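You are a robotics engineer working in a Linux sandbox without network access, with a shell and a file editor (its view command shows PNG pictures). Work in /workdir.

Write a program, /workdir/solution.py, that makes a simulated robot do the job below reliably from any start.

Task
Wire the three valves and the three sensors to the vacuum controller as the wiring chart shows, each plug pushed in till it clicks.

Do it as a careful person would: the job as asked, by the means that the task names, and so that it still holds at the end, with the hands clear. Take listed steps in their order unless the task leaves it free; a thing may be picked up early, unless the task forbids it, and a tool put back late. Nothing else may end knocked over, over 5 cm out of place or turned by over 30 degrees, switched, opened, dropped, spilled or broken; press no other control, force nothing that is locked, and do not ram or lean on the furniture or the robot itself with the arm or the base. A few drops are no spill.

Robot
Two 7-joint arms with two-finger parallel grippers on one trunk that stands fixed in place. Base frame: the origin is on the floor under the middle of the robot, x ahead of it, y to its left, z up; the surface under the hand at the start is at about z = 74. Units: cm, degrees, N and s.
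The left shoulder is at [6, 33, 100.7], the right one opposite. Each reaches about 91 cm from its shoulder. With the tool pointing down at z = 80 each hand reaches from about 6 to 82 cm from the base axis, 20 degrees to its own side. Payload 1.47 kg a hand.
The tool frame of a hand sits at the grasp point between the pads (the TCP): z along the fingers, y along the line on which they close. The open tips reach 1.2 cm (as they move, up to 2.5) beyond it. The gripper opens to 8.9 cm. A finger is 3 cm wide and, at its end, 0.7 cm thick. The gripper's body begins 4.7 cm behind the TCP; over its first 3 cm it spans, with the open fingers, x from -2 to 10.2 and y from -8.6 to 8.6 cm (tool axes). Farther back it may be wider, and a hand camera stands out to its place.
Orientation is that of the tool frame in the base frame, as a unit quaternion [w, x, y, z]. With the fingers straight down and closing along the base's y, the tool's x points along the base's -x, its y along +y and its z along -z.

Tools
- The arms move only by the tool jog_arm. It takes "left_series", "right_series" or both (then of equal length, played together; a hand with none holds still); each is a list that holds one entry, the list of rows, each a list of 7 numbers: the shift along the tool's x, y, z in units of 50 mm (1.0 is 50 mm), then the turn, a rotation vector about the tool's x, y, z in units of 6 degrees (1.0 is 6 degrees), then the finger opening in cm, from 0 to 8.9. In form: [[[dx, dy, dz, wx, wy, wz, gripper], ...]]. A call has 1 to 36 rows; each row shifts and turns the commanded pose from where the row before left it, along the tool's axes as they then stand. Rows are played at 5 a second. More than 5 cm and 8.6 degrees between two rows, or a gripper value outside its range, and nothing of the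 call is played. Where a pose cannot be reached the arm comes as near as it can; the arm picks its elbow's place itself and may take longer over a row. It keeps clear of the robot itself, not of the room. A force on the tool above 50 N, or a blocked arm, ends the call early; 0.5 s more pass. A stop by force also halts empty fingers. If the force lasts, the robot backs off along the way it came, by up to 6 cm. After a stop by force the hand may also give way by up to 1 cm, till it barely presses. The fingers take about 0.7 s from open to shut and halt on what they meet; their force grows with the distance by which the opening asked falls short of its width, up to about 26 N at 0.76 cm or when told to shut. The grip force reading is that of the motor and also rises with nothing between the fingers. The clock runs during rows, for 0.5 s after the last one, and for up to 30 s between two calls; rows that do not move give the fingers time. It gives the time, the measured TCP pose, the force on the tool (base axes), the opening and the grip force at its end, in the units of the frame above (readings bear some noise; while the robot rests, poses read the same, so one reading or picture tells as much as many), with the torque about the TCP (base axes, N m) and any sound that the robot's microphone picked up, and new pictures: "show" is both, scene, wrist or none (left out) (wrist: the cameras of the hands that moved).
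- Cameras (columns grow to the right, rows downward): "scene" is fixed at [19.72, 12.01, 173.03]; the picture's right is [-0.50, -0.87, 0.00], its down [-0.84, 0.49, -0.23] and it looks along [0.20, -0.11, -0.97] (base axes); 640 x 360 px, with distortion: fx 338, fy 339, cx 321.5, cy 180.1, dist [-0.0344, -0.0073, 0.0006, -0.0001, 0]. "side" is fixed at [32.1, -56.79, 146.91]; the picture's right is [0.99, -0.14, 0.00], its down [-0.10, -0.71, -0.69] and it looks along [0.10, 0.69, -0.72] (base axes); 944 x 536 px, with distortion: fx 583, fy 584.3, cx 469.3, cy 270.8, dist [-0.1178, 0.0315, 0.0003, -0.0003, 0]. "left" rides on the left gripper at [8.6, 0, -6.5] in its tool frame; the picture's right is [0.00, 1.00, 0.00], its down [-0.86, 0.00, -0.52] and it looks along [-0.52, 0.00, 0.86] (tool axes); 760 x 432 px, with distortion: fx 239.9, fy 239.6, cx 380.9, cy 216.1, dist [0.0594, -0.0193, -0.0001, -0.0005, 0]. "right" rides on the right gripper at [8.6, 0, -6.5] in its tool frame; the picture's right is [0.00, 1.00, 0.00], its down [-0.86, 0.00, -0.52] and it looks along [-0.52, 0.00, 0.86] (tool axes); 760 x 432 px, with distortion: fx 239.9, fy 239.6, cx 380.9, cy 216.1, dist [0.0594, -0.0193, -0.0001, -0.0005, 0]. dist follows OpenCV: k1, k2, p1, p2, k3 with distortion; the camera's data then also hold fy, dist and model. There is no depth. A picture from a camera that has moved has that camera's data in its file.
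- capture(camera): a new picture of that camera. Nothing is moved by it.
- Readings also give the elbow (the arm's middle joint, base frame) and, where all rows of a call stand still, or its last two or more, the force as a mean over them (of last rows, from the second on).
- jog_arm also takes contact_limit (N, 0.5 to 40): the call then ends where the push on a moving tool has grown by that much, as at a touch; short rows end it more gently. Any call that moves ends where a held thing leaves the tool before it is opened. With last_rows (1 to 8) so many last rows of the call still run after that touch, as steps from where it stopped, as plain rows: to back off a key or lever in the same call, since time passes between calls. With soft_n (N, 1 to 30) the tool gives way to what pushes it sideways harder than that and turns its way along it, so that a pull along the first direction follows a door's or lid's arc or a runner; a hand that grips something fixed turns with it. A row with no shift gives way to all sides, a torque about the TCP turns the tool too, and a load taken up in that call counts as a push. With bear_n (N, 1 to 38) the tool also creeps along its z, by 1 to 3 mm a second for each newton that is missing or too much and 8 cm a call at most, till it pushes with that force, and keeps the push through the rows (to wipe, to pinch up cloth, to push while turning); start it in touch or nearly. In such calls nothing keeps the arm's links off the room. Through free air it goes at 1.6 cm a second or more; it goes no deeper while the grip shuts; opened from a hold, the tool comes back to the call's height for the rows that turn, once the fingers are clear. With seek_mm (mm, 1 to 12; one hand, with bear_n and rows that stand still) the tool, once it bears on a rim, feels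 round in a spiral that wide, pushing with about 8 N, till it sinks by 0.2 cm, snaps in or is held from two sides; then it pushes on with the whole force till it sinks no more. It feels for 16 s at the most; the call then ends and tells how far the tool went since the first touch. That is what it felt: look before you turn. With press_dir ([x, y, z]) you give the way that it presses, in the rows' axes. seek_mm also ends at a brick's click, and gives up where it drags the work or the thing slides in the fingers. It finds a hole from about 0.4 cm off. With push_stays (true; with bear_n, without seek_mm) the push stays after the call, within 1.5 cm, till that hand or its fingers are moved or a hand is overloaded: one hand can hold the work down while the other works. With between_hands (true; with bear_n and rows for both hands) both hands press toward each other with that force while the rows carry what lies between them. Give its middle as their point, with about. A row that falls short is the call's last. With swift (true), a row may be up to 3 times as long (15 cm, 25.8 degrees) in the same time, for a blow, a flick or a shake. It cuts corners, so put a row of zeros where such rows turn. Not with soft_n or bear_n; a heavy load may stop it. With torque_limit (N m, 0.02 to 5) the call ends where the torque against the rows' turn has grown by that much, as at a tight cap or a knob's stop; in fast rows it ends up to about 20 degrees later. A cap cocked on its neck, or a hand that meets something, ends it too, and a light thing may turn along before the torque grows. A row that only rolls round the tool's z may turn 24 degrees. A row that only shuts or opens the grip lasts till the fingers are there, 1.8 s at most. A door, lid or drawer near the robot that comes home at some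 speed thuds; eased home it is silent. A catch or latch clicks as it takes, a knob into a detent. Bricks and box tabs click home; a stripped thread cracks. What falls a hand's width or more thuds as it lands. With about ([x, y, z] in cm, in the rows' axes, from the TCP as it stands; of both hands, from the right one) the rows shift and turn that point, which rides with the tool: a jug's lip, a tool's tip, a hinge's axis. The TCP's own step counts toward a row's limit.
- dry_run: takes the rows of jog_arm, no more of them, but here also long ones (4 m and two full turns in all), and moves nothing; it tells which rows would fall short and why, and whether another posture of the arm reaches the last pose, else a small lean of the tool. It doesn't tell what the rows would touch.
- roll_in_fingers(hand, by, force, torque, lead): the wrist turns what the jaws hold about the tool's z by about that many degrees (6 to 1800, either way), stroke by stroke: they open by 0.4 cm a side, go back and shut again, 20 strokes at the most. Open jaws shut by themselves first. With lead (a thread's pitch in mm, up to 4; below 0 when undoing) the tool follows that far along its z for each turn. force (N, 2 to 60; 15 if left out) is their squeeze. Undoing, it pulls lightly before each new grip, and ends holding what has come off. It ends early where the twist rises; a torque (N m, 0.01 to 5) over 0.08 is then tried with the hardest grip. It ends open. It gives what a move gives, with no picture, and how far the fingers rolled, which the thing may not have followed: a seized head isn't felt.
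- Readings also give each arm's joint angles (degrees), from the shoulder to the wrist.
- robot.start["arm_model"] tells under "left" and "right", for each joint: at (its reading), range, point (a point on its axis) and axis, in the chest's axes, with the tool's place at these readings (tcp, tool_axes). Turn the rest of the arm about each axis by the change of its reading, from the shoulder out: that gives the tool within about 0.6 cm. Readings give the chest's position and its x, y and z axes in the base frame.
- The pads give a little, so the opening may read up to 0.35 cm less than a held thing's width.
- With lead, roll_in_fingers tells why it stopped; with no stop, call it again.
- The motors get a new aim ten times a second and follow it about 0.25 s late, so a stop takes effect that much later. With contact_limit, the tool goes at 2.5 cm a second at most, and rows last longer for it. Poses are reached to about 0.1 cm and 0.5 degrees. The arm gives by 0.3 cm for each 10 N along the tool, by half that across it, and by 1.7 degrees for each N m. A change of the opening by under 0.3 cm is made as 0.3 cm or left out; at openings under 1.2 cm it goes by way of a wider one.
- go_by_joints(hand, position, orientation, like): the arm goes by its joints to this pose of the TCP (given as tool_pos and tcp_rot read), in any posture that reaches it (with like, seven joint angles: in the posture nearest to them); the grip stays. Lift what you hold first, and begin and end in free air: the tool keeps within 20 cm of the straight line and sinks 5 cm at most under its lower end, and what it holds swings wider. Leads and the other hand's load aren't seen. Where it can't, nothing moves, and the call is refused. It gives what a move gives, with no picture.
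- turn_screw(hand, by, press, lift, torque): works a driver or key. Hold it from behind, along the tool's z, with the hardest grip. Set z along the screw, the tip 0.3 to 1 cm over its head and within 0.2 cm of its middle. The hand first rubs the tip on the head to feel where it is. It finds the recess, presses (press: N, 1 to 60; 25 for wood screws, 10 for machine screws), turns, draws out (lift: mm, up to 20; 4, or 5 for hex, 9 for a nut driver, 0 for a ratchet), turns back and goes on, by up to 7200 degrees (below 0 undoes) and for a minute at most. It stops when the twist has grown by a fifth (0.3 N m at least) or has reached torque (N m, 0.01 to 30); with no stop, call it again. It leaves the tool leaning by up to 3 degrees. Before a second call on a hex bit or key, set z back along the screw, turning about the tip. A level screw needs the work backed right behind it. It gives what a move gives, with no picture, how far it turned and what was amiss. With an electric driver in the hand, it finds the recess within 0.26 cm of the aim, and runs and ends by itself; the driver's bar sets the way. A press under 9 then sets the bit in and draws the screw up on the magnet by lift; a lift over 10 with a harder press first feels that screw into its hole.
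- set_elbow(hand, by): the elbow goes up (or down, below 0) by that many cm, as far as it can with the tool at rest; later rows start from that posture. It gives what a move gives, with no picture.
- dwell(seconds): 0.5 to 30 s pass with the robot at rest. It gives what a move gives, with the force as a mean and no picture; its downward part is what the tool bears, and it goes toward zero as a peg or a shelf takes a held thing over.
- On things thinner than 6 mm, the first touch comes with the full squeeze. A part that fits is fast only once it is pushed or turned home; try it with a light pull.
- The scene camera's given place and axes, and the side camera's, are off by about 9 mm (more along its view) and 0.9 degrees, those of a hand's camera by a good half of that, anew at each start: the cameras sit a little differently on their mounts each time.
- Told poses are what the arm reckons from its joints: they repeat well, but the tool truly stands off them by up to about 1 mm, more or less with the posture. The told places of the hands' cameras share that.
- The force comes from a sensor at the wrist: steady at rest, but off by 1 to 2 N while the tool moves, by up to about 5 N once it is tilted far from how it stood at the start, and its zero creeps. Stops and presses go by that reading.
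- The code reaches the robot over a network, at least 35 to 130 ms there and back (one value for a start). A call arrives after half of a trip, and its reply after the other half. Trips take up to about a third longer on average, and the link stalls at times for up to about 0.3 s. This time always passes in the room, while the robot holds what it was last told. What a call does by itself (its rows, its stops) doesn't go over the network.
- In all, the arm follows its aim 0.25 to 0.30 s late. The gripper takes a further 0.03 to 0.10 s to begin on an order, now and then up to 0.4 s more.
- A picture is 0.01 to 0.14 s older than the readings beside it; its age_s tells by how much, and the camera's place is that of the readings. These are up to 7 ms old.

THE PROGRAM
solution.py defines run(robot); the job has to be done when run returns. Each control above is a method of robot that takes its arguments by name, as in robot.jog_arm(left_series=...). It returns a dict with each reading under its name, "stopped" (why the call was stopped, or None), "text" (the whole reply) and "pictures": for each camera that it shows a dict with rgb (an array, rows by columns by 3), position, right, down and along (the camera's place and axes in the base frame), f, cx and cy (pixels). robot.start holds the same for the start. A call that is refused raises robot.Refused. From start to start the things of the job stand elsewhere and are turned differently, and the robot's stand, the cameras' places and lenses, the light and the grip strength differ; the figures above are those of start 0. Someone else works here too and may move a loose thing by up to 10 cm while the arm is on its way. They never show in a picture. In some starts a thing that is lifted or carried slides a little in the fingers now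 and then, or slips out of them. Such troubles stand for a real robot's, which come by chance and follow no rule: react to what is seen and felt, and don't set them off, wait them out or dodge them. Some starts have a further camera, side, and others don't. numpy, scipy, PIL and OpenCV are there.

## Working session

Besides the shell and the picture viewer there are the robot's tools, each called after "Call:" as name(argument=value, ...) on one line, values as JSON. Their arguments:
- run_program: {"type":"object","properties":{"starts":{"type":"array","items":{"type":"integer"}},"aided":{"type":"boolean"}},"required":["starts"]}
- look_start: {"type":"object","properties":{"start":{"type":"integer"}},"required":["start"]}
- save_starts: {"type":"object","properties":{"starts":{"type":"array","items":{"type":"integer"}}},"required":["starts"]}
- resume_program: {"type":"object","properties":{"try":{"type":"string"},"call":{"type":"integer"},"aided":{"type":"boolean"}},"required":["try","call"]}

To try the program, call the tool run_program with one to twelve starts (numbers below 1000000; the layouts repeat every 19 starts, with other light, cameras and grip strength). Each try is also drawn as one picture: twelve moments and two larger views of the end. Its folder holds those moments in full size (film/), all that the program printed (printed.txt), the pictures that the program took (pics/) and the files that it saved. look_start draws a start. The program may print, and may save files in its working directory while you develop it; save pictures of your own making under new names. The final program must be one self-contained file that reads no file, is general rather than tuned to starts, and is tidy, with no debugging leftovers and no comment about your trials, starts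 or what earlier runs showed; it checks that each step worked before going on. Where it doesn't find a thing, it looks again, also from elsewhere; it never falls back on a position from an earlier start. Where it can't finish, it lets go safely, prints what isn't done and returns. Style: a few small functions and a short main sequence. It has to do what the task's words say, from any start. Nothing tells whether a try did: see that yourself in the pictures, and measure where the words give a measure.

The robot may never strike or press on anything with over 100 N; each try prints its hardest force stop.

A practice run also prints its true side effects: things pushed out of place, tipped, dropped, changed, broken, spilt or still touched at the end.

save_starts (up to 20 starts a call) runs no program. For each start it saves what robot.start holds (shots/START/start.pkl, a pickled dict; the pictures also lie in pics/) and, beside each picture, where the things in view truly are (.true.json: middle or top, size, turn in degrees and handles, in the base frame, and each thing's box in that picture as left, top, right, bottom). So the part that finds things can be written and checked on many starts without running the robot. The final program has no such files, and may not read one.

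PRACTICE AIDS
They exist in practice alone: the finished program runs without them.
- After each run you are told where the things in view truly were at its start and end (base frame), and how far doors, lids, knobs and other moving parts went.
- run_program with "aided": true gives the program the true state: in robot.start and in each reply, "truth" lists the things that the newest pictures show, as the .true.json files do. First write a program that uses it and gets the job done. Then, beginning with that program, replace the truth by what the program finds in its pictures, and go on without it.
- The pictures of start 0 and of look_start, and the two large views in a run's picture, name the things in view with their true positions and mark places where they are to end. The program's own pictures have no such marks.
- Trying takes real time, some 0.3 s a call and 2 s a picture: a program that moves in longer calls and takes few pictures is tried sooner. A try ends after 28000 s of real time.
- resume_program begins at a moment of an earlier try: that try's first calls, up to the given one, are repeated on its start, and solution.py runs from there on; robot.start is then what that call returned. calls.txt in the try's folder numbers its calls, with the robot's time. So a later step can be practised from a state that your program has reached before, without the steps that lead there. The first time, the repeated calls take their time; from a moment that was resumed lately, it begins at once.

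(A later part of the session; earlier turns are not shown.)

```bash
cd /workdir; sed -n 1,300p dev/e_station.py
```

```text
# ---------------------------------------------------------------- a hand and its basic moves

ELBOW_OUT = [-118, 80, 139, 140, -44, 110, -145]


class Hand:
    """One hand, the colour of its leads (sign: +1 orange, -1 blue) and the sockets as that hand measures them."""

    def __init__(self, robot, side, sign):
        self.arm, self.sign, self.name = Arm(robot, side), sign, "valves" if sign > 0 else "sensors"
        self.pin = 1.0 if sign > 0 else 1.4
        self.bench, self.row, self.ahead, self.sockets, self.links = BENCH_Z, None, None, None, None
        self.clicked, self.filled = [], []
        self.source, self.drop = None, None
        self.tried, self.must_shift, self.chance = [], False, np.random.default_rng(0)

    def at(self, ahead, aside, up):
        """A point given from the middle of the socket row, toward this hand's side, and its height over the bench."""
        return self.row.place + turned(self.row.yaw) @ [ahead, aside * self.sign, up - SOCKET_Z]

    def over(self, point, height):
        return np.array([point[0], point[1], self.bench + height])

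    def level(self, turn=0.0, pitch=0.0):
        """The fingers down and square to the socket row, but for a turn toward this hand's side."""
        return down(self.row.yaw + turn * self.sign, pitch)

    def turn_of(self, pose):
        return wrapped(pose.yaw - self.row.yaw) * self.sign

    def rise(self):
        """Let go and lift the hand clear, giving way to any cord that catches on a finger."""
        arm = self.arm
        arm.set_grip(max(arm.grip, AJAR))
        zero, rot, floor = arm.force, arm.rot, arm.pos[2]
        for _ in range(8):
            clear = self.over(arm.pos, CLEAR_Z)
            if arm.pos[2] > clear[2] - 1 or arm.move(clear, rot, step=0.6, contact_limit=5):
                return
            log('  RISE SNAG', arm.pos[2] - self.bench, arm.force - zero)
            way = arm.force - zero + self.chance.normal(size=3)
            eased = arm.pos + 2 * way / np.linalg.norm(way)
            arm.move([*eased[:2], max(eased[2], floor + 2)], rot, 2 * AJAR + 1 - arm.grip, step=0.5, contact_limit=4)
        raise Stuck("a cord has caught on the hand")

    def park(self):
        """Take the hand aside, with the elbow out so that the wrist has room to turn inward."""
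        self.rise()
        self.arm.move([30, 42 * self.sign, 102], down(), OPEN)
        self.arm.take_posture(ELBOW_OUT)

    def turn_to(self, place, turn):
        """Turn the hand over a place; the turn, eased a little if need be, with which it can come down, or None."""
        for eased in turn + np.sign(50 - turn) * np.array([0, 6, 12]) if -80 < turn < 176 else ():
            self.arm.move(self.over(place, CLEAR_Z), self.level(eased))
            short = np.linalg.norm(self.arm.tilt_from(self.level(eased)))
            log('  turn', turn, eased, short, self.arm.elbow, self.arm.joints, 'EASED' * bool(eased != turn), level=1 if eased != turn else 2)
            if short < 2 and self.arm.can_advance(CLEAR_Z - TOUCH_Z + 1):
                return eased

    def pinch(self, place, rot, height):
        """Come down with shut fingers, spread them close over a plug or cord, and close them on it.

        height is that of the fingertips; at 0 they feel for the bench.
        """
        arm, goal = self.arm, self.over(place, TOUCH_Z + height)
        arm.move(self.over(place, 16), rot, SHUT)
        if arm.move(goal + 1.8 * Z, rot, step=0.5, contact_limit=4):
            arm.set_grip(AJAR)
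            arm.move(goal - 0.6 * (height == 0) * Z, rot, step=0.2, contact_limit=4)
        log('  pinch', arm.pos - goal, arm.force, 'TOUCH' * bool(abs(arm.pos[2] - goal[2]) > 0.2))
        if arm.pos[2] > goal[2] + 0.6:
            return False
        arm.set_grip(SHUT)
        log('  width', arm.width, arm.force)
        return arm.width > 0.15

    def carry(self, pos, rot):
        """Take the held plug along gently; False if it snags or is lost."""
        return self.arm.move(pos, rot, step=0.6, contact_limit=5) and self.arm.width > 1.0


# ---------------------------------------------------------------- looking round

SEARCH_POSES = (33, 10, 100), (27, 4, 104), (40, 0, 104), (33, 18, 106)
SOCKET_POSES = (-9, 5, 12.5, -25), (-9, 17, 12.5, 0), (-4.2, 20.6, 6.5, 0), (-4.2, 13, 6.5, 0), (-4.2, 5.7, 6.5, 0)
CHART_POSES = (-2, 5, 17), (1, 0, 19), (1, 10, 17), (-4, -4, 19), (3, 5, 15)
SURVEY_POSES = (-11.5, 13, 26), (-12, 7, 27), (-12, 19, 27), (-10, 11, 23), (-14, 17, 31), (-14, 9, 31)


def feel_bench(hand, view):
    """The bench's height, from a light touch where this view shows it bare."""
    spots = sheet(hand.at(-7.5, 15, 0), X, Y, 12, 32, 4)
    clutter = view.sample(np.maximum(view.coloured(), view.black()), spots)
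    spot = spots.reshape(-1, 3)[ndi.gaussian_filter(clutter, 6, mode="constant", cval=0.3).argmin()]
    hand.pinch(spot, hand.level(), 0)
    bench = hand.arm.pos[2] - TOUCH_Z
    log('bench', bench, spot - hand.row.place, ndi.gaussian_filter(clutter, 6, mode="constant", cval=0.3).min() * 100, 'WARN' * bool(abs(bench - 74) > 0.12))
    hand.rise()
    return bench


def find_sockets(hand):
    """Find the socket row, and with it how the hand's camera sits on its mount."""
    arm = hand.arm
    for attempt, (x, y, z) in enumerate(SEARCH_POSES):
        arm.move([x, y * hand.sign, z], down(0, -25), OPEN)
        hand.row, views = spot_row(arm.look()), []
        if not hand.row:
            continue
        for ahead, aside, up, pitch in SOCKET_POSES:
            arm.move(hand.at(ahead - 0.5 * attempt, aside, up + 0.5 * attempt), hand.level(0, pitch))
            views.append(arm.look())
        tips = [arm.pos + arm.rot @ (FINGERTIP * [1, side, 1]) for side in (-1, 1)]
        hand.bench = feel_bench(hand, views[1])
        row = Pose(hand.over(hand.row.place, SOCKET_Z), hand.row.yaw)
        fit = calibrate([view.picture for view in views], tips, row)
        if fit:
            arm.mount, hand.row, hand.sockets = fit
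            hand.ahead = heading(hand.row.yaw)
            return
    raise Stuck("the sockets were not found")


def find_links(hand):
    """The pairs of sockets to join, from the chart that leans behind the controller."""
    points = sheet(hand.at(20, 0, 13.5), -turned(hand.row.yaw) @ Y, -0.3 * hand.ahead - 0.954 * Z, 84, 40, 10)
    for ahead, aside, up in CHART_POSES:
        hand.arm.move(hand.at(ahead, aside, up + SOCKET_Z), hand.level(0, -50), OPEN)
        links = read_chart(hand.arm.look(), hand.sign, points)
        log('chart', links, pic='chart')
        if links:
            return links
    raise Stuck("the chart could not be read")


def seated(hand, index):
    """The pose of a plug that is home in this socket."""
    return Pose(hand.sockets[index] - PLUG_HALF * hand.ahead, hand.row.yaw)


def shows(hand, view, plug):
    return view.mean(view.colour(hand.sign), plug, BODY) > 0.6


def survey(hand, attempt):
    """Look over the bench and check that the plugs that have clicked are still in, from elsewhere if one is hidden."""
    hand.filled = []
    for k in range(attempt, attempt + 3):
        hand.arm.move(hand.at(*SURVEY_POSES[k % len(SURVEY_POSES)]), hand.level(0, 12), OPEN)
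        view = hand.arm.look()
        hand.filled = [index for index in hand.clicked if index in hand.filled or shows(hand, view, seated(hand, index))]
        log('survey', k, hand.filled, np.array([view.mean(view.colour(hand.sign), seated(hand, i), BODY) for i in hand.clicked]), 'WARN' * (hand.filled != hand.clicked), pic='survey')
        if hand.filled == hand.clicked:
            break
    return view


def loose_plugs(hand, view, middle, width, depth, scale):
    places = sheet(hand.over(middle, PLUG_R), -Y, -X, width, depth, scale)
    return find_plugs(view, hand.sign, places[(places - hand.row.place) @ hand.ahead < -1.8])


def find_leads(hand, view, anchors, before):
    """The two ends of each unfinished lead in view, a plugged end first; before are the plugs of an earlier look.

    If it is unclear which plug belongs to that end, the next one is only shifted, to part the cords.
    """
    loose = 6 - len(hand.filled)
    plugs = loose_plugs(hand, view, hand.at(-17, 15, 0), 68, 32, 4)[:loose]
    ends = [seated(hand, index) for index in anchors] + plugs
    log('  plugs', len(plugs), loose, [(p.place[:2] - hand.row.place[:2], int(p.yaw)) for p in plugs], 'WARN' * (len(plugs) < loose))
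    if not ends:
        return []
    misfits, cords = trace_cords(view, hand.sign, ends, hand.bench + 0.3)
    misfits -= 3 * np.array([[abreast(a, b) for b in ends] for a in ends])
    misfits[:len(anchors)] += [4 * any(alike(end, plug) for plug in before) for end in ends]
    pairs, clear = match_ends(np.pad(misfits, (0, loose - len(plugs)), constant_values=12))
    hand.must_shift |= bool(anchors) and not clear and len(hand.tried) < 8
    log('  UNCLEAR WARN' * (bool(anchors) and not clear), level=1 if anchors and not clear else 2)
    whole = {a: lead_of(ends[a], cords[a, b], ends[b]) for a, b in pairs if b < len(ends)}
    return [whole.get(a) or lead_of(ends[a], cords[a, None]) for a, _ in pairs if a < len(ends)]


# ---------------------------------------------------------------- the order of the work

def first_step(hand, lead, link, k):
    """What comes of beginning a lead with its plug k. Its partner stays behind, 8 to 16 cm to the side."""
    plug, partner, side = lead[k], lead[1 - k], curl(lead[k])
    socket = link[int(side > 0)]
    apart = (partner.place - hand.sockets[socket])[1] * side
    swing = 0 if apart > 11 else 70 if side == hand.sign else -30
    cost = (max(apart - 8, 3 * (4 - apart), 0) / 14) ** 2 + (side != hand.sign) * (2.0 if swing else 0.3)
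    cost += max(abs(hand.turn_of(partner) - 35) - 75, 0) / 2  # a partner that points far off would curl the cord
    landing = hand.sockets[socket] - 9 * hand.ahead + side * np.clip(apart, 8.5, 16) * Y
    taken = [slid(end, -by).place for end in lead for by in (0, 2)]
    return Step(plug, partner, socket, swing, cost, taken, landing, hanging_cord(hand.sockets[list(link)], hand.ahead))


def plan_cost(plan, wired):
    """How much a run of steps lays plugs under or against each other, their cords and the wired ones."""
    total = sum(step.cost + sum(4 * nearness(step.landing, cord) for cord in wired) for step in plan)
    for step, later in combinations(plan, 2):
        total += 4 * nearness(later.landing, step.cord) + 3 * nearness(later.taken, step.cord)
        total += 2 * nearness(step.landing, later.taken)
    return total


def next_step(hand, view, leads):
    """The first step of the best plan for the leads that are left."""
    links = [link for link in hand.links if link[0] not in hand.filled]
    wired = [hanging_cord(hand.sockets[list(link)], hand.ahead) for link in hand.links if link not in links]
    which, where, coloured = range(len(leads)), range(len(links)), view.coloured()
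    steps = {(a, b, k): first_step(hand, leads[a], links[b], k) for a, b, k in product(which, where, (0, 1))}
    crowding = {key: 20 * view.mean(coloured, step.plug, BESIDE) for key, step in steps.items()}
    orders = product(permutations(which), permutations(where), product((0, 1), repeat=len(leads)))
    plans = [list(zip(*order)) for order in orders]
    best = min(plans, key=lambda keys: crowding[keys[0]] + plan_cost([steps[key] for key in keys], wired))
    log('PLAN', [(steps[k].socket, int(steps[k].swing), (steps[k].plug.place - hand.row.place)[:2].round(), round((steps[k].landing - hand.row.place)[1])) for k in best])
    return steps[best[0]]


# ---------------------------------------------------------------- shifting a plug to a clear place

def intrusion(hand, grip):
    """How deep the fingers would run into the plugs that stand out of the rig, or their linkage into the rig."""
    def depth(points, length, width):
        along, across, _ = abs((np.array(points) - grip.place) @ turned(grip.yaw)).T
        return np.minimum(length - along, width - across).max()

    taken = hand.filled + [5] * (hand.sign < 0)
    plugs = [hand.sockets[index] - out * hand.ahead for index in taken for out in (1.5, 2.5, 3.5)]
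    face = [hand.at(0, aside, 0) for aside in range(-28, 29)]
    return max(0, depth(face, 2.2, 7.0), depth(plugs + face, 2.4, 3.35))


def slides(hand, plug):
    """The ways to move a plug straight over the bench; one that points far off is turned too."""
    turn = hand.turn_of(plug)
    spin = 0 if -35 < turn < 110 else -hand.sign * np.clip(turn, -80, 80)
    offsets = sheet(np.zeros(3), X, Y, 24, 24, 0.7).reshape(-1, 3)
    return [Way(0.02 * length, Pose(plug.place + offset, plug.yaw + spin), plug.place, spin, offset)
            for offset, length in zip(offsets, np.linalg.norm(offsets, axis=1)) if length > 3]


def pulls(hand, plug):
    """The slides that neither tighten a cord's bend nor draw it taut, its other end being plugged in."""
    span = plug.cord[0] - plug.cord[-1]
    ways = [way for way in slides(hand, plug) if way.offset @ span > -np.linalg.norm(span)]
    return [way._replace(cost=way.cost + 0.3) for way in ways if np.linalg.norm(span + way.offset) < CORD - 5]


def bends(hand, plug, *angles):
    """The ways to turn a plug's leg about the cord's bend, which opens by one of the angles.

    The cord springs back, most of all when its bend is tightened, so the hand turns it further.
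    """
    pivot, opening, ways = plug.cord[30], -curl(plug), []
    for angle in angles:
        goal = Pose(pivot + turned(angle * opening) @ (plug.place - pivot), plug.yaw + angle * opening)
        spin = (angle + (5 if angle > 0 else -25) + 3 * np.sign(angle) * min(len(hand.tried), 4)) * opening
        ways.append(Way(0.004 * abs(spin) + 0.5 * (angle < 0), goal, pivot, spin, np.zeros(3)))
    return ways


def goal_cost(hand, goal):
    """How badly a place suits a plug: out of the hand's easy range, or tried before."""
    ahead, left, _ = (goal.place - hand.row.place) @ turned(hand.row.yaw)
    turn = hand.turn_of(goal)
    excess = ahead + 8, -21 - ahead, abs(left) - 30, -left * hand.sign, (-55 - turn) / 20, (turn - 130) / 20
    return np.maximum(excess, 0).sum() + 0.5 * sum(nearness(goal.place, old.goal.place) for old in hand.tried)


def shifts(hand, view, plug, ways, hop=0.7):
    """The grips and moves that take a plug to a clear place by one of the ways."""
    others, found = other_leads(view, plug), []
    lack = lack_of_room(view, others, plug.place)
    ways = [way._replace(cost=way.cost + goal_cost(hand, way.goal) + 0.5 * lack(slid(way.goal, -0.3).place, 4))
            for way in ways]
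    ways = sorted(ways, key=COST)[:60]
    for grip in grips_along(view, plug):
        clutter, off = view.mean(others, grip, FINGERS), np.linalg.norm(grip.place - slid(plug, -0.5).place)
        repeats = sum(nearness(grip.place, old.grip.place) for old in hand.tried)
        grip_cost = 15 * clutter + 3 * intrusion(hand, grip) + 0.04 * off + 0.5 * repeats
        height = 0.4 * (off < 1.8 and clutter > 0.01)
        for way in ways:
            move = way.pivot + turned(way.spin) @ (grip.place - way.pivot) + way.offset - grip.place
            path_cost = 0.3 * lack(grip.place + np.outer(np.linspace(0.2, 1, 12), move), 2.2)
            found.append(Shift(way.cost + grip_cost + path_cost, way.goal, grip, height, hop, move, way.spin))
    return found


def best_shift(hand, view, plug, partner, hold):
    """The cheapest shift that makes room for the fingers at hold; a loose partner may be moved instead."""
    if not partner:
        ways = bends(hand, plug, *range(-45, -14, 5), *range(15, 101, 5)) + pulls(hand, plug)
        return min(shifts(hand, view, plug, ways), key=COST)
    others = other_leads(view, plug)
```

```bash
cd /workdir; sed -n 300,560p dev/e_station.py
```

```text
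    others = other_leads(view, plug)
    crowding, strangers = (view.mean(image, hold, FINGERS) for image in (others, others * other_leads(view, partner)))
    aside = 1.5 * (crowding - strangers < 0.01)
    found = shifts(hand, view, plug, slides(hand, plug))
    found += [shift._replace(cost=shift.cost + aside) for shift in shifts(hand, view, partner, slides(hand, partner))]
    if strangers + intrusion(hand, hold) < 0.01 < crowding:
        for end in (plug, partner):
            hops = shifts(hand, view, end, bends(hand, end, *range(35, 61, 5)), hop=5)
            found += [hop._replace(cost=hop.cost - 1) for hop in hops]
    return min(found, key=COST)


def turns_for(hand, shift):
    """The hand's turn at the start and the end of a shift, whichever way round leaves the wrist room."""
    spin, turns = shift.spin * hand.sign, (hand.turn_of(shift.grip), wrapped(hand.turn_of(shift.grip) + 180))
    for turn in sorted(turns, key=lambda turn: not -65 < turn + spin < 175):
        end = min(turn + spin, 175)
        if -80 < turn and end < -20:
            end = hand.turn_to(shift.grip.place + shift.move, max(end, -79))
        start = None if end is None else hand.turn_to(shift.grip.place, turn)
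        if start is not None:
            return start, end


def slide(hand, shift):
    """Pinch a plug or its cord and move it over the bench."""
    arm, turns = hand.arm, turns_for(hand, shift)
    if turns and hand.pinch(shift.grip.place, hand.level(turns[0]), shift.height):
        start = hand.over(arm.pos, TOUCH_Z + shift.hop)
        arm.move(start, arm.rot, step=0.3, contact_limit=4)
        arm.move(start + shift.move, hand.level(turns[1]), step=0.35, contact_limit=3.5)
        log('  shifted', arm.pos - start, turns, arm.tilt_from(hand.level(turns[0]))[2] * hand.sign, arm.width, arm.force)
        arm.move(hand.over(arm.pos, TOUCH_Z + 0.7), arm.rot, step=0.3, contact_limit=4)
        hand.must_shift = False
    hand.tried.append(shift)
    hand.rise()


# ---------------------------------------------------------------- picking a plug up

def look_closely(hand, plug):
    """A close view and the plug as it lies now; None for the plug if its lead is no longer there."""
    hand.arm.move(hand.over(plug.place + 7 * hand.ahead, CLEAR_Z), hand.level(0, 12), AJAR)
    view = hand.arm.look()
    near = loose_plugs(hand, view, plug.place, 4, 4, 6)
    if near:
        return view, Plug(*min(near, key=lambda other: np.linalg.norm(other.place - plug.place)), plug.cord)
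    hidden = np.mean(hand.sign * view.sample(view.tint(), plug.cord[:NEAR]) > 0.15) > 0.6
    log('hover HIDDEN' if hidden else 'hover NOTHING', pic='hover')
    hand.must_shift |= hidden
    return view, plug if hidden else None


def pick(hand, plug, partner=None):
    """Lift a plug by its body if it lies clear; if not, shift it to a clear place. True if it is in the hand."""
    view, plug = look_closely(hand, plug)
    if not plug:
        return False
    others = other_leads(view, plug)
    holds = [slid(plug, -back) for back in (0.9, 0.5, 1.3)]
    crowding = np.array([view.mean(others, hold, FINGERS) + intrusion(hand, hold) for hold in holds])
    crowding[1:] += 0.003
    hold = holds[crowding.argmin()]
    log('hover', plug.place[:2] - hand.row.place[:2], round(plug.yaw), 'crowding', 100 * np.array(crowding), 'pin', 100 * view.mean(others, plug, PIN), pic='hover', plug=plug)
    if crowding.min() < 0.015 + 0.003 * len(hand.tried) and not hand.must_shift:
        turn = hand.turn_to(hold.place, hand.turn_of(plug))
        if turn is not None:
            return lift(hand, hold, hand.level(turn), view.mean(others, plug, PIN) > 0.04)
    shift = best_shift(hand, view, plug, partner, hold)
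    log('  SHIFT', 'grip', (shift.grip.place - plug.place) @ turned(plug.yaw), 'move', shift.move[:2], 'spin', int(shift.spin), 'lift', shift.hop, 'cost', shift.cost)
    slide(hand, shift)
    return False


def lift(hand, hold, rot, covered):
    """Grasp a plug and raise it; one whose pin is covered by a cord is drawn back first."""
    arm = hand.arm
    if not (hand.pinch(hold.place, rot, 0) and 1.1 < arm.width < 1.45):
        log('  BADGRASP')
        hand.must_shift = True
        hand.rise()
        return False
    hand.drop, hand.source = arm.pos[2] - hand.bench - PLUG_R, (arm.pos, rot)
    drawn = not covered or hand.carry(arm.pos + 0.3 * Z - 2.5 * heading(hold.yaw), rot)
    if drawn and hand.carry(hand.over(arm.pos, CARRY_Z), rot):
        return True
    log('  LIFT STOPPED', arm.pos[2] - hand.bench, arm.force, arm.width)
    put_back(hand)
    return False


def put_back(hand):
    """Lay the held plug down where it was taken, to be shifted before the next try."""
    arm, (pos, rot) = hand.arm, hand.source
    log('  PUTBACK', arm.width)
    if arm.width > 1.0:
        if np.linalg.norm((arm.pos - pos)[:2]) > 1:
            hand.carry(hand.over(arm.pos, CARRY_Z), arm.rot)
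            hand.carry(hand.over(pos, CARRY_Z), rot)
        hand.carry(hand.over(arm.pos, TOUCH_Z + 0.4), arm.rot)
    hand.must_shift = True
    hand.rise()


# ---------------------------------------------------------------- plugging it in

def held_ahead(hand):
    """How far the held plug's middle is ahead of the TCP; None if the plug is missing or hangs askew."""
    arm, top = hand.arm, max(hand.drop, TOUCH_Z - PLUG_R) - 0.6
    view = arm.look()
    points = sheet(arm.pos + arm.rot @ [-1, 0, top], -arm.rot @ X, arm.rot @ Y, 8, 0.3, 50)
    line = view.sample(view.colour(hand.sign), points).mean(0) > 0.5
    labels, runs = ndi.label(line)
    body = np.nonzero(labels == np.bincount(labels[line]).argmax())[0] / 50 - 3 if runs else [0]
    log('inhand', body[0], body[-1], body[-1] - body[0], arm.width, pic='hand', drop=hand.drop, arm=arm)
    return (body[0] + body[-1]) / 2 + 0.25 if 2.4 < body[-1] - body[0] < 3.8 else None


def press(hand, home, zero, shallow):
    """Push toward home in short steps that give way to side forces and tilt; True at the click.

    The full force is used only within shallow of home, where the pin has to be in its hole.
    """
    arm = hand.arm
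    for _ in range(30):
        force = arm.force - zero
        push, gap = -force @ hand.ahead, (home - arm.pos) @ hand.ahead
        if push > (18 if gap > shallow else 38) or gap < -0.5:
            break
        advance = 0.25 + max(0, gap - hand.pin - 0.15) * (push < 1.5)
        shift = advance * hand.ahead + 0.035 * (force + push * hand.ahead) + 0.04 * (push > 1.5) * Z
        righted = Rotation.from_rotvec(-0.7 * arm.tilt_from(hand.level()), degrees=True).as_matrix() @ arm.aim_rot
        moved = arm.move(arm.aim + shift, righted, loaded=True)
        log('     p', arm.pos - home, arm.force - zero, arm.tilt_from(hand.level()), arm.width, arm.clicked, level=2)
        if arm.clicked or not moved:
            break
    log('  press', arm.clicked, arm.pos - home, arm.force - zero, 'peak', push)
    arm.move(arm.pos, hand.level())
    return arm.clicked


def feel_in(hand, home, zero):
    """Feel for the hole round the place where the pin has met the rim, then press."""
    arm = hand.arm
    arm.move(home - (hand.pin + 0.4) * hand.ahead, hand.level())
    arm.move(arm.aim, arm.aim_rot, rest=8, bear_n=9, press_dir=[-1, 0, 0], seek_mm=5)
    log('  SEEK', arm.pos - home, arm.force, arm.tilt_from(hand.level()), arm.clicked)
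    return arm.clicked or press(hand, home, zero, hand.pin)


def mate(hand, index, reach):
    """Line the held plug, its middle at reach, up with the socket before it and push it in; True at the click."""
    arm = hand.arm
    home = hand.sockets[index] + hand.drop * Z - (reach + PLUG_HALF) * hand.ahead
    start = home - (hand.pin + 0.4) * hand.ahead
    for _ in range(3):
        arm.move(start, hand.level())
        if np.linalg.norm((start - arm.pos)[1:]) < 0.06:
            break
    zero, arm.clicked = arm.force, False
    if press(hand, home, zero, hand.pin - 0.3):
        return True
    return (home - arm.pos) @ hand.ahead > hand.pin - 0.3 and feel_in(hand, home, zero)


def withdraw(hand, index, before):
    """Take the plug back from a socket; False if it is lost or its pin is well in."""
    reach = held_ahead(hand)
    if reach is None or (hand.sockets[index] - hand.arm.pos) @ hand.ahead - reach - PLUG_HALF < 0.7:
        return False
    return hand.carry(before, hand.level())


def shove(hand, index):
    """Let go of a plug and, if it stands in its socket, push it home with the fingers shut round its sleeve."""
    home = hand.sockets[index] + (TOUCH_Z - 0.8) * Z - (2 * PLUG_HALF + 1.5) * hand.ahead
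    for attempt in range(3):
        hand.rise()
        if hand.arm.clicked or not shows(hand, survey(hand, attempt), slid(seated(hand, index), -0.4)):
            break
        log('  SHOVE')
        if hand.pinch(home - (hand.pin + 0.2) * hand.ahead, hand.level(), SOCKET_Z - 0.8):
            press(hand, home, hand.arm.force, hand.pin + 1)
    return hand.arm.clicked


def insert(hand, index, swing=0):
    """Carry the held plug to a socket, swinging its cord aside, and plug it in; if that fails, put it back."""
    before = hand.sockets[index] + hand.drop * Z - (2 * PLUG_HALF + hand.pin + 0.8) * hand.ahead
    above = hand.over(before, CARRY_Z)
    if swing:
        hand.carry(above, hand.level(swing))
    arrived = hand.carry(above, hand.level()) and hand.carry(before, hand.level())
    log('  carried', hand.arm.pos - before, hand.arm.force, hand.arm.width, hand.arm.joints, hand.arm.elbow, 'CARRY STOPPED' * (not arrived), 'WARN' * bool(np.linalg.norm(hand.arm.pos - before) > 0.3))
    reach = held_ahead(hand) if arrived else None
    well_held = reach is not None and 0.3 < reach < 1.9
    if not well_held or (not mate(hand, index, reach) and withdraw(hand, index, before)):
        put_back(hand)
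        return False
    if hand.arm.clicked or shove(hand, index):
        hand.clicked = sorted({*hand.clicked, index})
        log('INSERT', index, True, 'time', DBG['t'])
    hand.rise()
    return hand.arm.clicked


# ---------------------------------------------------------------- the job

def wire(hand):
    """Plug in end after end, looking anew each time, until the hand's six sockets are filled."""
    failures, before, hand.tried = 0, [], []
    for _ in range(70):
        hand.park()
        view = survey(hand, failures)
        if len(hand.filled) == 6:
            return
        if failures > 19:
            break
        ends = [pair for link in hand.links for pair in permutations(link)]
        begun = [(a, b) for a, b in ends if a in hand.filled and b not in hand.filled]
        leads, done = find_leads(hand, view, [a for a, _ in begun], before), False
        if begun:
            log('SECOND', begun[0][0], (leads[0][1].place - hand.row.place)[:2].round(), int(leads[0][1].yaw))
            done = pick(hand, leads[0][1]) and insert(hand, begun[0][1])
        elif leads:
            before, step = [plug for lead in leads for plug in lead], next_step(hand, view, leads)
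            done = pick(hand, step.plug, step.partner) and insert(hand, step.socket, step.swing)
        failures, hand.tried = (0, []) if done else (failures + 1, hand.tried)
    raise Stuck(f"{6 - len(hand.filled)} of their 6 plugs are not in")


def work(hand):
    """Do what is left of a hand's part and take it aside; the reason if the part cannot be finished."""
    try:
        try:
            if not hand.links:
                find_sockets(hand)
                hand.links = find_links(hand)
            wire(hand)
        finally:
            hand.park()
    except (Stuck, hand.arm.robot.Refused) as trouble:
        log('FAIL', trouble)
        return str(trouble)


def run(robot):
    log_start(robot)
    hands = Hand(robot, "left", 1), Hand(robot, "right", -1)
    for hand in hands:
        hand.park()
    for hand in hands:
        work(hand)
    for hand in hands:  # a second round checks all plugs and takes up what was left
        trouble = work(hand)
        print(f"The {hand.name} are", f"not wired: {trouble}" if trouble else "wired")
```

```bash
cd /workdir; grep -v '^ *p ' runs/038_start94/log.txt | grep -E 'PLAN|SECOND|SHIFT|INSERT|hover|FAIL|shifted|plugs|pairs|UNCLEAR|PUTBACK|BADGRASP|SNAG|width' | cut -c1-210 | sed -n 1,190p
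```

```text
   23   width 0.00 [0.  0.2 0. ]
   33   plugs 6 6 (([-15.88  10.19] -6) ([-15.33  14.77] -8) ([-9.87 20.09] 25) ([-6.44  2.27] -7) ([-6.02  6.84] -3) ([-11.79  24.26] 26)) 
   33   pairs ((0 1) (2 5) (3 4)) [-0.17 -0.08  0.44] margin 49.71
   33 PLAN ((5 70 [-6.  2.] 10) (4 0 [-10.  20.] 22) (3 70 [-16.  10.] 18))
   35 [003_hover] hover [-6.31  2.22] -5 crowding [0.  0.3 0.3] pin 0.00
   42   width 1.28 [-0.3  0.1  0.4]
   59 INSERT 5 True time 112.80
   66   plugs 5 5 (([-15.87  10.21] -8) ([-15.33  14.79] -8) ([-9.9  20.09] 26) ([-11.82  24.26] 25) ([-4.23  7.57] 12)) 
   66   pairs ((0 5) (1 2) (3 4)) [ 2.91 -0.04 -0.04] margin 51.13
   66 SECOND 5 [-4.  8.] 12
   68 [006_hover] hover [-4.31  7.54] 13 crowding [0.  0.3 0.3] pin 0.00
   75   width 1.25 [-0.1  0.   0.4]
   88 INSERT 2 True time 166.90
   95   plugs 4 4 (([-15.34  14.78] -8) ([-9.86 20.1 ] 25) ([-11.76  24.28] 25) ([-15.82  10.18] -9)) 
   95   pairs ((0 3) (1 2)) [-0.02  0.02] margin 50.01
   95 PLAN ((4 0 [-10.  20.] 22) (3 70 [-16.  10.] 18))
   97 [009_hover] hover [-9.87 20.11] 25 crowding [0.  0.3 0.3] pin 0.00
  104   width 1.25 [ 0.1 -0.2  0.4]
  119 INSERT 4 True time 224.70
  126   plugs 2 3 (([-9.19 24.79] 63) ([-10.56   4.49] -45)) WARN
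  126   pairs ((0 1) (2 3)) [ 2.34 12.  ] margin 22.66
  126 SECOND 4 [-9. 25.] 63
  128 [012_hover] hover [-9.2  24.79] 65 crowding [0.  0.3 0.3] pin 0.00
  135   width 1.25 [ 0.1 -0.3  0.3]
  150 INSERT 0 True time 280.30
  157   plugs 2 2 (([-15.48   4.71] -81) ([-14.19   5.63] -56)) 
  157   pairs ((0 1)) [6.7] margin 92.30
  157 PLAN ((1 0 [-15.   5.] 6))
  159 [015_hover] hover [-15.47   4.84] -83 crowding [24.99 25.47 24.33] pin 0.02
  159   SHIFT grip [-7.97  0.14 -0.35] move [-10.74  -4.89] spin 56 lift 0.70 cost 0.40
  166   width 0.35 [ 0.2 -0.3  0.2]
  168   shifted [-10.38  -4.78   0.06] (93.67 150.00) 54.87 0.35 [2.3 0.2 0.2]
  176   plugs 2 2 (([-22.72   5.03] -77) ([-17.02   6.21] -119)) 
  176   pairs ((0 1)) [7.47] margin 91.53
  176 PLAN ((1 0 [-17.   6.] 5))
  178 [017_hover] hover [-17.01   6.29] -120 crowding [3.82 2.27 5.87] pin 0.00
  178   SHIFT grip [ 0.4 -0.   0. ] move [-0.92  5.81] spin 80 lift 0.70 cost 0.24
  185   width 1.28 [ 0.5 -0.3  0.2]
  187   shifted [-0.95  5.8  -0.04] (60.36 140.36) 79.99 1.28 [ 0.8 -0.6 -0.2]
  197   plugs 2 2 (([-18.89  11.3 ] -125) ([-19.12  13.29] -123)) 
  197   pairs ((0 1)) [7.61] margin 91.39
  197 PLAN ((3 70 [-19.  13.] 18))
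  199 [020_hover] hover [-19.17  13.28] -123 crowding [14.51 16.29 12.69] pin 19.82
  199   SHIFT grip [-4.96 -0.03 -0.35] move [-6.33  3.52] spin 80 lift 0.70 cost 0.30
  206   width 0.32 [ 0.2 -0.5 -0.1]
  208   shifted [-6.32  3.39 -0.01] (60.99 140.99) 79.98 0.32 [ 0.4 -0.9 -0.4]
  218   plugs 2 2 (([-22.87  20.37] -117) ([-13.29  13.06] -44)) 
  218   pairs ((0 1)) [18.96] margin 80.04
  218 PLAN ((3 70 [-23.  20.] 18))
  220 [023_hover] hover [-22.87  20.41] -118 crowding [0.  0.3 0.3] pin 0.00
  220   SHIFT grip [-0.4  0.   0. ] move [2.35 1.32] spin 80 lift 0.70 cost 0.11
  227   width 1.28 [ 0.1 -0.6  0. ]
  229   shifted [ 2.42  1.4  -0.02] (61.97 141.97) 80.34 1.28 [ 0.5 -0.7 -0.5]
  237   plugs 2 2 (([-19.44  21.08] -85) ([-13.25  13.03] -47)) 
  237   pairs ((0 1)) [12.61] margin 86.39
  237 PLAN ((3 70 [-19.  21.] 18))
  239 [025_hover] hover [-19.4   21.04] -85 crowding [0.04 0.33 0.33] pin 0.00
  239   SHIFT grip [-2.4  0.   0. ] move [ 2.1  -0.75] spin 80 lift 0.70 cost 0.26
  246   width 1.28 [ 0.5 -0.3 -0.5]
  248   shifted [ 2.08 -0.77 -0.03] (94.81 174.81) 79.56 1.28 [ 0.8 -0.8 -0.6]
  258   plugs 2 2 (([-14.57  20.34] -39) ([-13.17  13.01] -42)) 
  258   pairs ((0 1)) [14.85] margin 84.15
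  258 PLAN ((3 70 [-15.  20.] 18))
  260 [028_hover] hover [-14.56  20.39] -40 crowding [0.  0.3 0.3] pin 22.35
  267   width 1.25 [ 0.2 -0.6 -0.1]
  284 INSERT 3 True time 582.50
  291   plugs 1 1 (([-13.46  13.87] 112)) 
  291   pairs ((0 1)) [25.] margin 74.00
  291 SECOND 3 [-13.  14.] 112
  293 [031_hover] hover HIDDEN
  293 [032_hover] hover [-13.46  13.87] 113 crowding [13.14  9.59 19.24] pin 19.77
  293   SHIFT grip [-7.24 -4.88 -0.35] move [-16.47  -4.64] spin -80 lift 0.70 cost 1.56
  306   plugs 1 1 (([-13.42  13.89] 115)) 
  306   pairs ((0 1)) [25.] margin 74.00
  306 SECOND 3 [-13.  14.] 115
  308 [034_hover] hover NOTHING
  315   plugs 1 1 (([-13.43  13.75] 114)) 
  315   pairs ((0 1)) [25.] margin 74.00
  315 SECOND 3 [-13.  14.] 114
  317 [037_hover] hover NOTHING
  324   plugs 1 1 (([-13.4  13.7] 114)) 
  324   pairs ((0 1)) [25.] margin 74.00
  324 SECOND 3 [-13.  14.] 114
  326 [040_hover] hover HIDDEN
  326 [041_hover] hover [-13.4  13.7] 115 crowding [15.24  9.85 19.98] pin 18.00
  326   SHIFT grip [0. 0. 0.] move [-7.14 -8.57] spin -80 lift 0.70 cost 1.79
  333   width 0.35 [1.2 1.7 4.3]
  335   shifted [-0.14 -0.15  0.05] (114.48 34.48) -3.83 0.32 [2.  1.  0.6]
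  343   plugs 1 1 (([-10.9    9.76] -48)) 
  343   pairs ((0 1)) [25.] margin 74.00
  343 SECOND 3 [-11.  10.] -48
  345 [043_hover] hover [-11.25  10.13] -58 crowding [12.85 10.31 13.68] pin 20.59
  345   SHIFT grip [0. 0. 0.] move [-7.14  7.14] spin 58 lift 0.70 cost 1.63
  360   plugs 1 1 (([-10.89  10.24] -49)) 
  360   pairs ((0 1)) [25.] margin 74.00
  360 SECOND 3 [-11.  10.] -49
  362 [046_hover] hover [-11.19  10.38] -58 crowding [12.6  11.13 13.72] pin 38.30
  362   SHIFT grip [0. 0. 0.] move [-8.57 -1.43] spin 57 lift 0.70 cost 2.49
  375   plugs 1 1 (([-11.69  11.39] -55)) 
  375   pairs ((0 1)) [25.] margin 74.00
  375 SECOND 3 [-12.  11.] -55
  377 [048_hover] hover [-11.09  10.33] -58 crowding [12.69 10.69 13.58] pin 38.42
  377   SHIFT grip [-7.99  2.64 -0.35] move [-16.07  -1.29] spin 58 lift 0.70 cost 2.49
  384   width 0.32 [ 0.2 -1.  -0.1]
  386   shifted [-0.46  0.05 -0.01] (33.76 92.35) 2.94 0.32 [2.4 0.7 0.2]
  394   plugs 1 1 (([-13.23  14.49] 115)) 
  394   pairs ((0 1)) [25.] margin 74.00
  394 SECOND 3 [-13.  14.] 115
  396 [050_hover] hover NOTHING
  403   plugs 1 1 (([-13.28  14.42] 114)) 
  403   pairs ((0 1)) [25.] margin 74.00
  403 SECOND 3 [-13.  14.] 114
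  405 [053_hover] hover NOTHING
  412   plugs 1 1 (([-13.26  14.44] 113)) 
  412   pairs ((0 1)) [25.] margin 74.00
  412 SECOND 3 [-13.  14.] 113
  414 [056_hover] hover HIDDEN
  414 [057_hover] hover [-13.26  14.44] 113 crowding [14.44 10.26 21.72] pin 19.35
  414   SHIFT grip [-10.2   -3.46  -0.35] move [-18.13   8.14] spin -80 lift 0.70 cost 1.79
  425   plugs 1 1 (([-13.36  14.29] 112)) 
  425   pairs ((0 1)) [25.] margin 74.00
  425 SECOND 3 [-13.  14.] 112
  427 [059_hover] hover HIDDEN
  427 [060_hover] hover [-13.36  14.29] 112 crowding [14.01  9.68 20.82] pin 19.10
  427   SHIFT grip [-9.73 -3.55 -0.35] move [-11.87  10.86] spin -80 lift 0.70 cost 2.35
  440   plugs 1 1 (([-13.43  14.46] 113)) 
  440   pairs ((0 1)) [25.] margin 74.00
  440 SECOND 3 [-13.  14.] 113
  442 [063_hover] hover HIDDEN
  442 [064_hover] hover [-13.43  14.46] 114 crowding [13.39  9.75 20.3 ] pin 19.08
  442   SHIFT grip [0. 0. 0.] move [ -4.29 -11.43] spin -80 lift 0.70 cost 2.83
  449   width 0.35 [1.4 2.2 4. ]
  451   shifted [ 0.   -0.14 -0.03] (113.49 33.49) -1.70 0.32 [1.9 1.  0.6]
  459   plugs 1 1 (([-10.86  10.52] -54)) 
  459   pairs ((0 1)) [25.] margin 74.00
  459 SECOND 3 [-11.  11.] -54
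  461 [066_hover] hover [-11.1   10.63] -62 crowding [13.5  11.29 14.5 ] pin 25.98
  461   SHIFT grip [-7.66  0.68 -0.35] move [-10.33   2.18] spin 61 lift 0.70 cost 2.79
  468   width 0.32 [ 0.4 -0.8 -0.8]
  470   shifted [-2.09  0.43  0.06] (57.46 119.20) 14.33 0.32 [ 2.3 -1.5 -0.4]
  478   plugs 1 1 (([-11.69  12.13] -50)) 
  478   pairs ((0 1)) [25.] margin 74.00
  478 SECOND 3 [-12.  12.] -50
  480 [068_hover] hover HIDDEN
  480 [069_hover] hover [-11.69  12.13] -51 crowding [ 9.35 10.92  9.15] pin 0.34
  480   SHIFT grip [-7.01  2.06 -0.35] move [-7.02  5.32] spin 50 lift 0.70 cost 2.04
  487   width 0.32 [ 1.  -1.2 -0.3]
  489   shifted [-0.39  0.33  0.07] (36.24 87.08) 5.10 0.32 [ 2.1 -2.1 -0.1]
  499   plugs 0 1 () WARN
  499   pairs ((0 1)) [12.] margin 87.00
  499 SECOND 3 [-0. 27.] 20
  501 [072_hover] hover HIDDEN
  501 [073_hover] hover [-0.19 27.34] 20 crowding [219.03 216.95 225.39] pin 0.00
  501   SHIFT grip [-8.24 -1.43 -0.35] move [-9.73 -2.03] spin 112 lift 0.70 cost 0.87
  516   plugs 0 1 () WARN
  516   pairs ((0 1)) [12.] margin 87.00
  516 SECOND 3 [-3.  0.] -19
  518 [076_hover] hover [-1.65  2.04] -182 crowding [175.17 209.63 215.68] pin 0.09
  518   SHIFT grip [12.89 -3.62 -0.35] move [3.19 9.09] spin -80 lift 0.70 cost 2.70
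  525   width 0.29 [ 2.4 -0.5  0.2]
  527   shifted [0.98 2.02 0.11] (121.26 41.26) -19.63 0.29 [ 2.4 -1.4 -0.1]
  535   plugs 1 1 (([-11.99  11.47] -63)) 
  535   pairs ((0 1)) [25.] margin 74.00
  535 SECOND 3 [-12.  11.] -63
  537 [078_hover] hover [-12.1   11.66] -67 crowding [18.36 16.33 18.8 ] pin 25.47
  537   SHIFT grip [-7.06  0.69 -0.35] move [-13.5    1.06] spin 67 lift 0.70 cost 2.83
  544   width 0.00 [ 1.8 -0.8  0.7]
  553   plugs 1 1 (([-11.3   11.32] -57)) 
  553   pairs ((0 1)) [25.] margin 74.00
  553 SECOND 3 [-11.  11.] -57
  555 [081_hover] hover [-11.41  11.34] -53 crowding [26.68 20.92 28.28] pin 12.39
  555   SHIFT grip [-5.12  7.3  -0.35] move [-13.58   1.66] spin 52 lift 0.70 cost 2.39
  562   width 0.32 [1.  0.2 0.3]
  564   shifted [-0.99  0.26 -0.05] (41.25 94.21) 5.28 0.32 [ 2.3  0.8 -0.4]
  572   plugs 1 1 (([-13.28  14.71] 120)) 
  572   pairs ((0 1)) [25.] margin 74.00
  572 SECOND 3 [-13.  15.] 120
  574 [083_hover] hover HIDDEN
  574 [084_hover] hover [-13.28  14.71] 121 crowding [18.41 17.53 20.09] pin 43.02
  574   SHIFT grip [-7.64 -0.81 -0.35] move [-12.72  11.96] spin -80 lift 0.70 cost 2.69
  581   width 0.29 [ 0.6 -0.2 -0.4]
  583   shifted [-0.2   0.25  0.04] (139.49 59.49) -3.05 0.29 [ 1.8 -0.7 -0.4]
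  591   plugs 1 1 (([-10.98  11.25] -46)) 
  591   pairs ((0 1)) [25.] margin 74.00
  591 SECOND 3 [-11.  11.] -46
  593 [086_hover] hover HIDDEN
  593 [087_hover] hover [-10.98  11.25] -46 crowding [25.67 22.99 25.61] pin 2.17
  593   SHIFT grip [-5.29  7.34 -0.35] move [-6.94  9.86] spin 46 lift 0.70 cost 2.87
  600   width 0.29 [ 0.7  0.2 -0.1]
  602   shifted [-1.74  2.69  0.09] (35.01 81.34) 13.89 0.29 [3.7 0.  0.4]
```

```bash
cd /workdir; ls runs/038_start94 runs/038_start94/film | head -40; cat build.sh lint.py
```

```text
runs/038_start94:
calls.txt
film.png
log.txt
printed.txt
solution.py
cd /workdir
if [ "$1" = final ]; then
  cat dev/a_base.py dev/b_rig.py dev/c_chart.py dev/d_leads.py dev/e_station.py | grep -v -E '^\s*log(_start)?\(|#DBG' > solution.py
else
  cat dev/a_base.py dev/b_rig.py dev/c_chart.py dev/d_leads.py dev/e_station.py dev/dbg.py > solution.py
fi
import ast,builtins,sys
src=open('solution.py').read(); T=ast.parse(src)
top={n.name for n in T.body if isinstance(n,(ast.FunctionDef,ast.ClassDef))}
for n in T.body:
    if isinstance(n,ast.Assign): top|={x.id for t in n.targets for x in ast.walk(t) if isinstance(x,ast.Name)}
    if isinstance(n,(ast.Import,ast.ImportFrom)): top|={(a.asname or a.name) for a in n.names}
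used={x.id for x in ast.walk(T) if isinstance(x,ast.Name) and isinstance(x.ctx,ast.Load)}
print('unused top',top-used)
for f in ast.walk(T):
    if isinstance(f,ast.FunctionDef):
        st={x.id for x in ast.walk(f) if isinstance(x,ast.Name) and isinstance(x.ctx,ast.Store)}|{a.arg for g in ast.walk(f) if isinstance(g,(ast.FunctionDef,ast.Lambda)) for a in g.args.args+[g.args.vararg,g.args.kwarg] if a}|{g.name for g in ast.walk(f) if isinstance(g,(ast.FunctionDef,ast.ExceptHandler)) and g is not f}
        ld={x.id for x in ast.walk(f) if isinstance(x,ast.Name) and isinstance(x.ctx,ast.Load)}
        if st-ld-{'_','self',None}: print(f.name,'unused',st-ld-{'_','self',None})
        if f in T.body and ld-st-top-set(dir(builtins)): print(f.name,'undefined',ld-st-top-set(dir(builtins)))
        if st&top: print(f.name,'shadows',st&top)
        if f.end_lineno-f.lineno>24: print(f.name,'long',f.end_lineno-f.lineno)ls: cannot access 'runs/038_start94/film': No such file or directory
```

View /workdir/runs/038_start94/film.png

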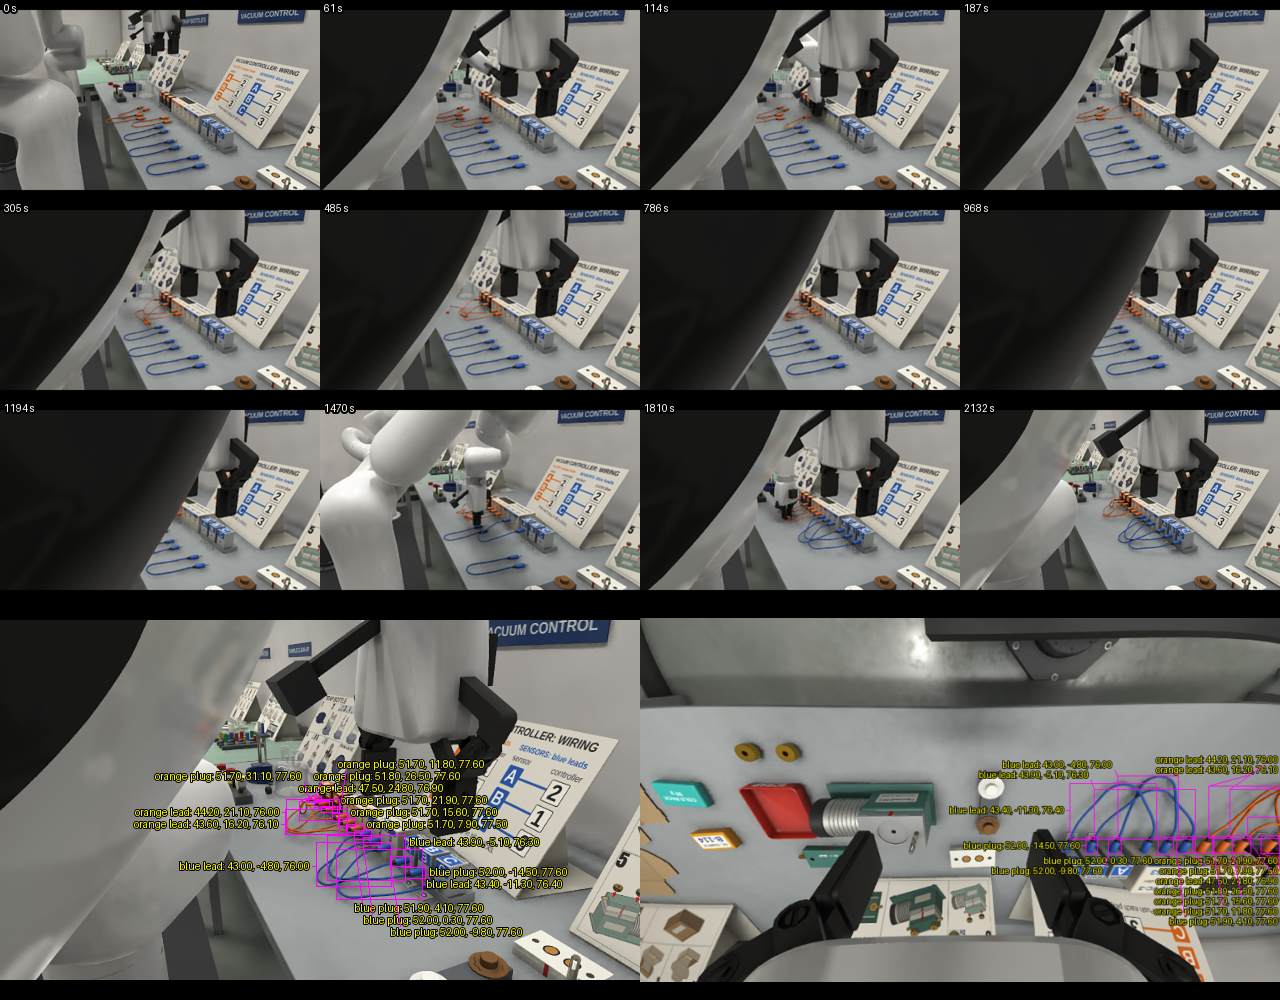

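```bash
cd /workdir; grep -v '^ *p ' runs/038_start94/log.txt | grep -E 'PLAN|SECOND|SHIFT|INSERT|hover|FAIL|shifted|plugs|pairs|UNCLEAR|PUTBACK|BADGRASP|SNAG|width' | cut -c1-210 | awk '$1>860' ; cat runs/038_start94/printed.txt; ls runs | tail -40
```

```text
  866   plugs 1 1 (([-11.52   9.77] -37)) 
  866   pairs ((0 1)) [25.] margin 74.00
  866 SECOND 3 [-12.  10.] -37
  868 [113_hover] hover [-11.52   9.76] -39 crowding [25.07 21.04 28.49] pin 0.00
  868   SHIFT grip [-7.53  2.63 -0.35] move [-11.94  -2.76] spin 39 lift 0.70 cost 1.37
  875   width 0.29 [ 1.4 -0.4 -0.4]
  877   shifted [-0.97 -0.31  0.05] (32.50 71.94) 4.20 0.29 [ 3.6 -1.  -0.3]
  880   RISE SNAG 9.22 [ 3.4 -1.1 -1.4]
  889   plugs 1 1 (([-12.96   9.64] -67)) 
  889   pairs ((0 1)) [25.] margin 74.00
  889 SECOND 3 [-13.  10.] -67
  891 [116_hover] hover [-12.97   9.68] -68 crowding [0.53 0.45 1.34] pin 0.00
  898   width 1.28 [1.2 0.1 0.8]
  900   PUTBACK 1.28
  912   plugs 1 1 (([-12.63  10.01] -50)) 
  912   pairs ((0 1)) [25.] margin 74.00
  912 SECOND 3 [-13.  10.] -50
  914 [119_hover] hover [-12.67  10.09] -57 crowding [13.05 14.84 12.28] pin 1.02
  914   SHIFT grip [-2.4 -0.   0. ] move [ -6.8  -10.58] spin 56 lift 0.70 cost 2.88
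  921   width 1.28 [1.7 0.1 1. ]
  923   shifted [-0.29 -0.56  0.03] (-56.89 0.00) 3.78 1.28 [2.6 0.3 0.8]
  931   plugs 1 1 (([-12.58   9.86] -53)) 
  931   pairs ((0 1)) [25.] margin 74.00
  931 SECOND 3 [-13.  10.] -53
  933 [121_hover] hover [-12.66  10.  ] -58 crowding [14.13 14.95 13.75] pin 2.55
  933   SHIFT grip [-3.38  4.54 -0.35] move [-3.99 -9.32] spin 57 lift 0.70 cost 3.05
  940   width 0.35 [0.6 0.1 2.1]
  942   shifted [-0.21 -0.92  0.08] (-2.48 55.37) 5.78 0.38 [2.3 0.1 0.3]
  952   plugs 1 1 (([-15.34   9.69] -79)) 
  952   pairs ((0 1)) [25.] margin 74.00
  952 SECOND 3 [-15.  10.] -79
  954 [124_hover] hover [-15.34   9.64] -78 crowding [14.39 14.41 14.38] pin 0.00
  954   SHIFT grip [-6.82  2.27 -0.35] move [-13.32   6.53] spin 77 lift 0.70 cost 1.95
  961   width 0.35 [ 1.8 -1.1  0.2]
  963   shifted [-0.44  0.24  0.11] (-6.26 71.70) 4.75 0.32 [ 2.9 -1.5  0.1]
  971   plugs 1 1 (([-15.15   9.38] -70)) 
  971   pairs ((0 1)) [25.] margin 74.00
  971 SECOND 3 [-15.   9.] -70
  973 [126_hover] hover [-15.2    9.36] -71 crowding [13.2  14.36 12.18] pin 0.00
  973   SHIFT grip [-3.31  9.24 -0.35] move [-12.39  14.49] spin 70 lift 0.70 cost 1.87
  980   width 0.29 [ 1.3 -1.2 -0.4]
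  982   shifted [-0.24  0.46  0.09] (3.90 74.74) 2.84 0.29 [ 3.6 -1.3 -0.2]
  990   plugs 1 1 (([-15.16   9.36] -71)) 
  990   pairs ((0 1)) [25.] margin 74.00
  990 SECOND 3 [-15.   9.] -71
  992 [128_hover] hover [-15.15   9.37] -72 crowding [8.48 9.67 7.54] pin 0.00
  992   SHIFT grip [-2.8 -0.   0. ] move [-3.36 -5.53] spin 72 lift 0.70 cost 1.77
  999   width 1.28 [ 1.5 -0.6 -0.2]
 1001   shifted [-1.38 -2.34  0.01] (-72.13 0.00) 31.39 1.28 [ 2.3 -0.5 -0.2]
 1011   plugs 1 1 (([-16.54   8.79] -74)) 
 1011   pairs ((0 1)) [25.] margin 74.00
 1011 SECOND 3 [-17.   9.] -74
 1013 [131_hover] hover [-16.57   8.82] -74 crowding [0.  0.3 0.3] pin 0.00
 1020   width 1.25 [ 1.2 -0.7  0. ]
 1035 INSERT 1 True time 2097.40
The valves are wired
The sensors are wired
033_start67
033_start68
033_start70
033_start71
033_start72
033_start73
034_start71
035_start71
035_start74
035_start75
035_start76
035_start77
035_start78
035_start79
035_start80
035_start81
035_start88
036_start82
036_start83
036_start84
036_start85
036_start86
036_start87
036_start89
036_start90
036_start91
036_start92
036_start93
036_start94
037_start75
038_start105
038_start107
038_start110
038_start113
038_start86
038_start94
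038_start95
038_start96
038_start98
038_start99
```

```bash
cd /workdir; cp -r dev dev_038; sh build.sh final; python3 lint.py; awk 'length>120{print FILENAME": "FNR": "length}' solution.py; grep -n -E 'log\(|DBG|truth|open\(|pickle' solution.py; wc -l solution.py; cat ed.py
```

```text
unused top {'run'}
trace_cords long 26
solution.py: 661: 121
1041 solution.py
def sub(f,a,b,n=1):
    s=open(f).read(); assert s.count(a)>=1,(f,a); open(f,'w').write(s.replace(a,b) if n==0 else s.replace(a,b,n))
def between(f,a,b,new):
    s=open(f).read(); i=s.index(a); j=s.index(b,i); open(f,'w').write(s[:i]+new+s[j:])
A,B,C,D,E=['/workdir/dev/%s.py'%n for n in ('a_base','b_rig','c_chart','d_leads','e_station')]
```

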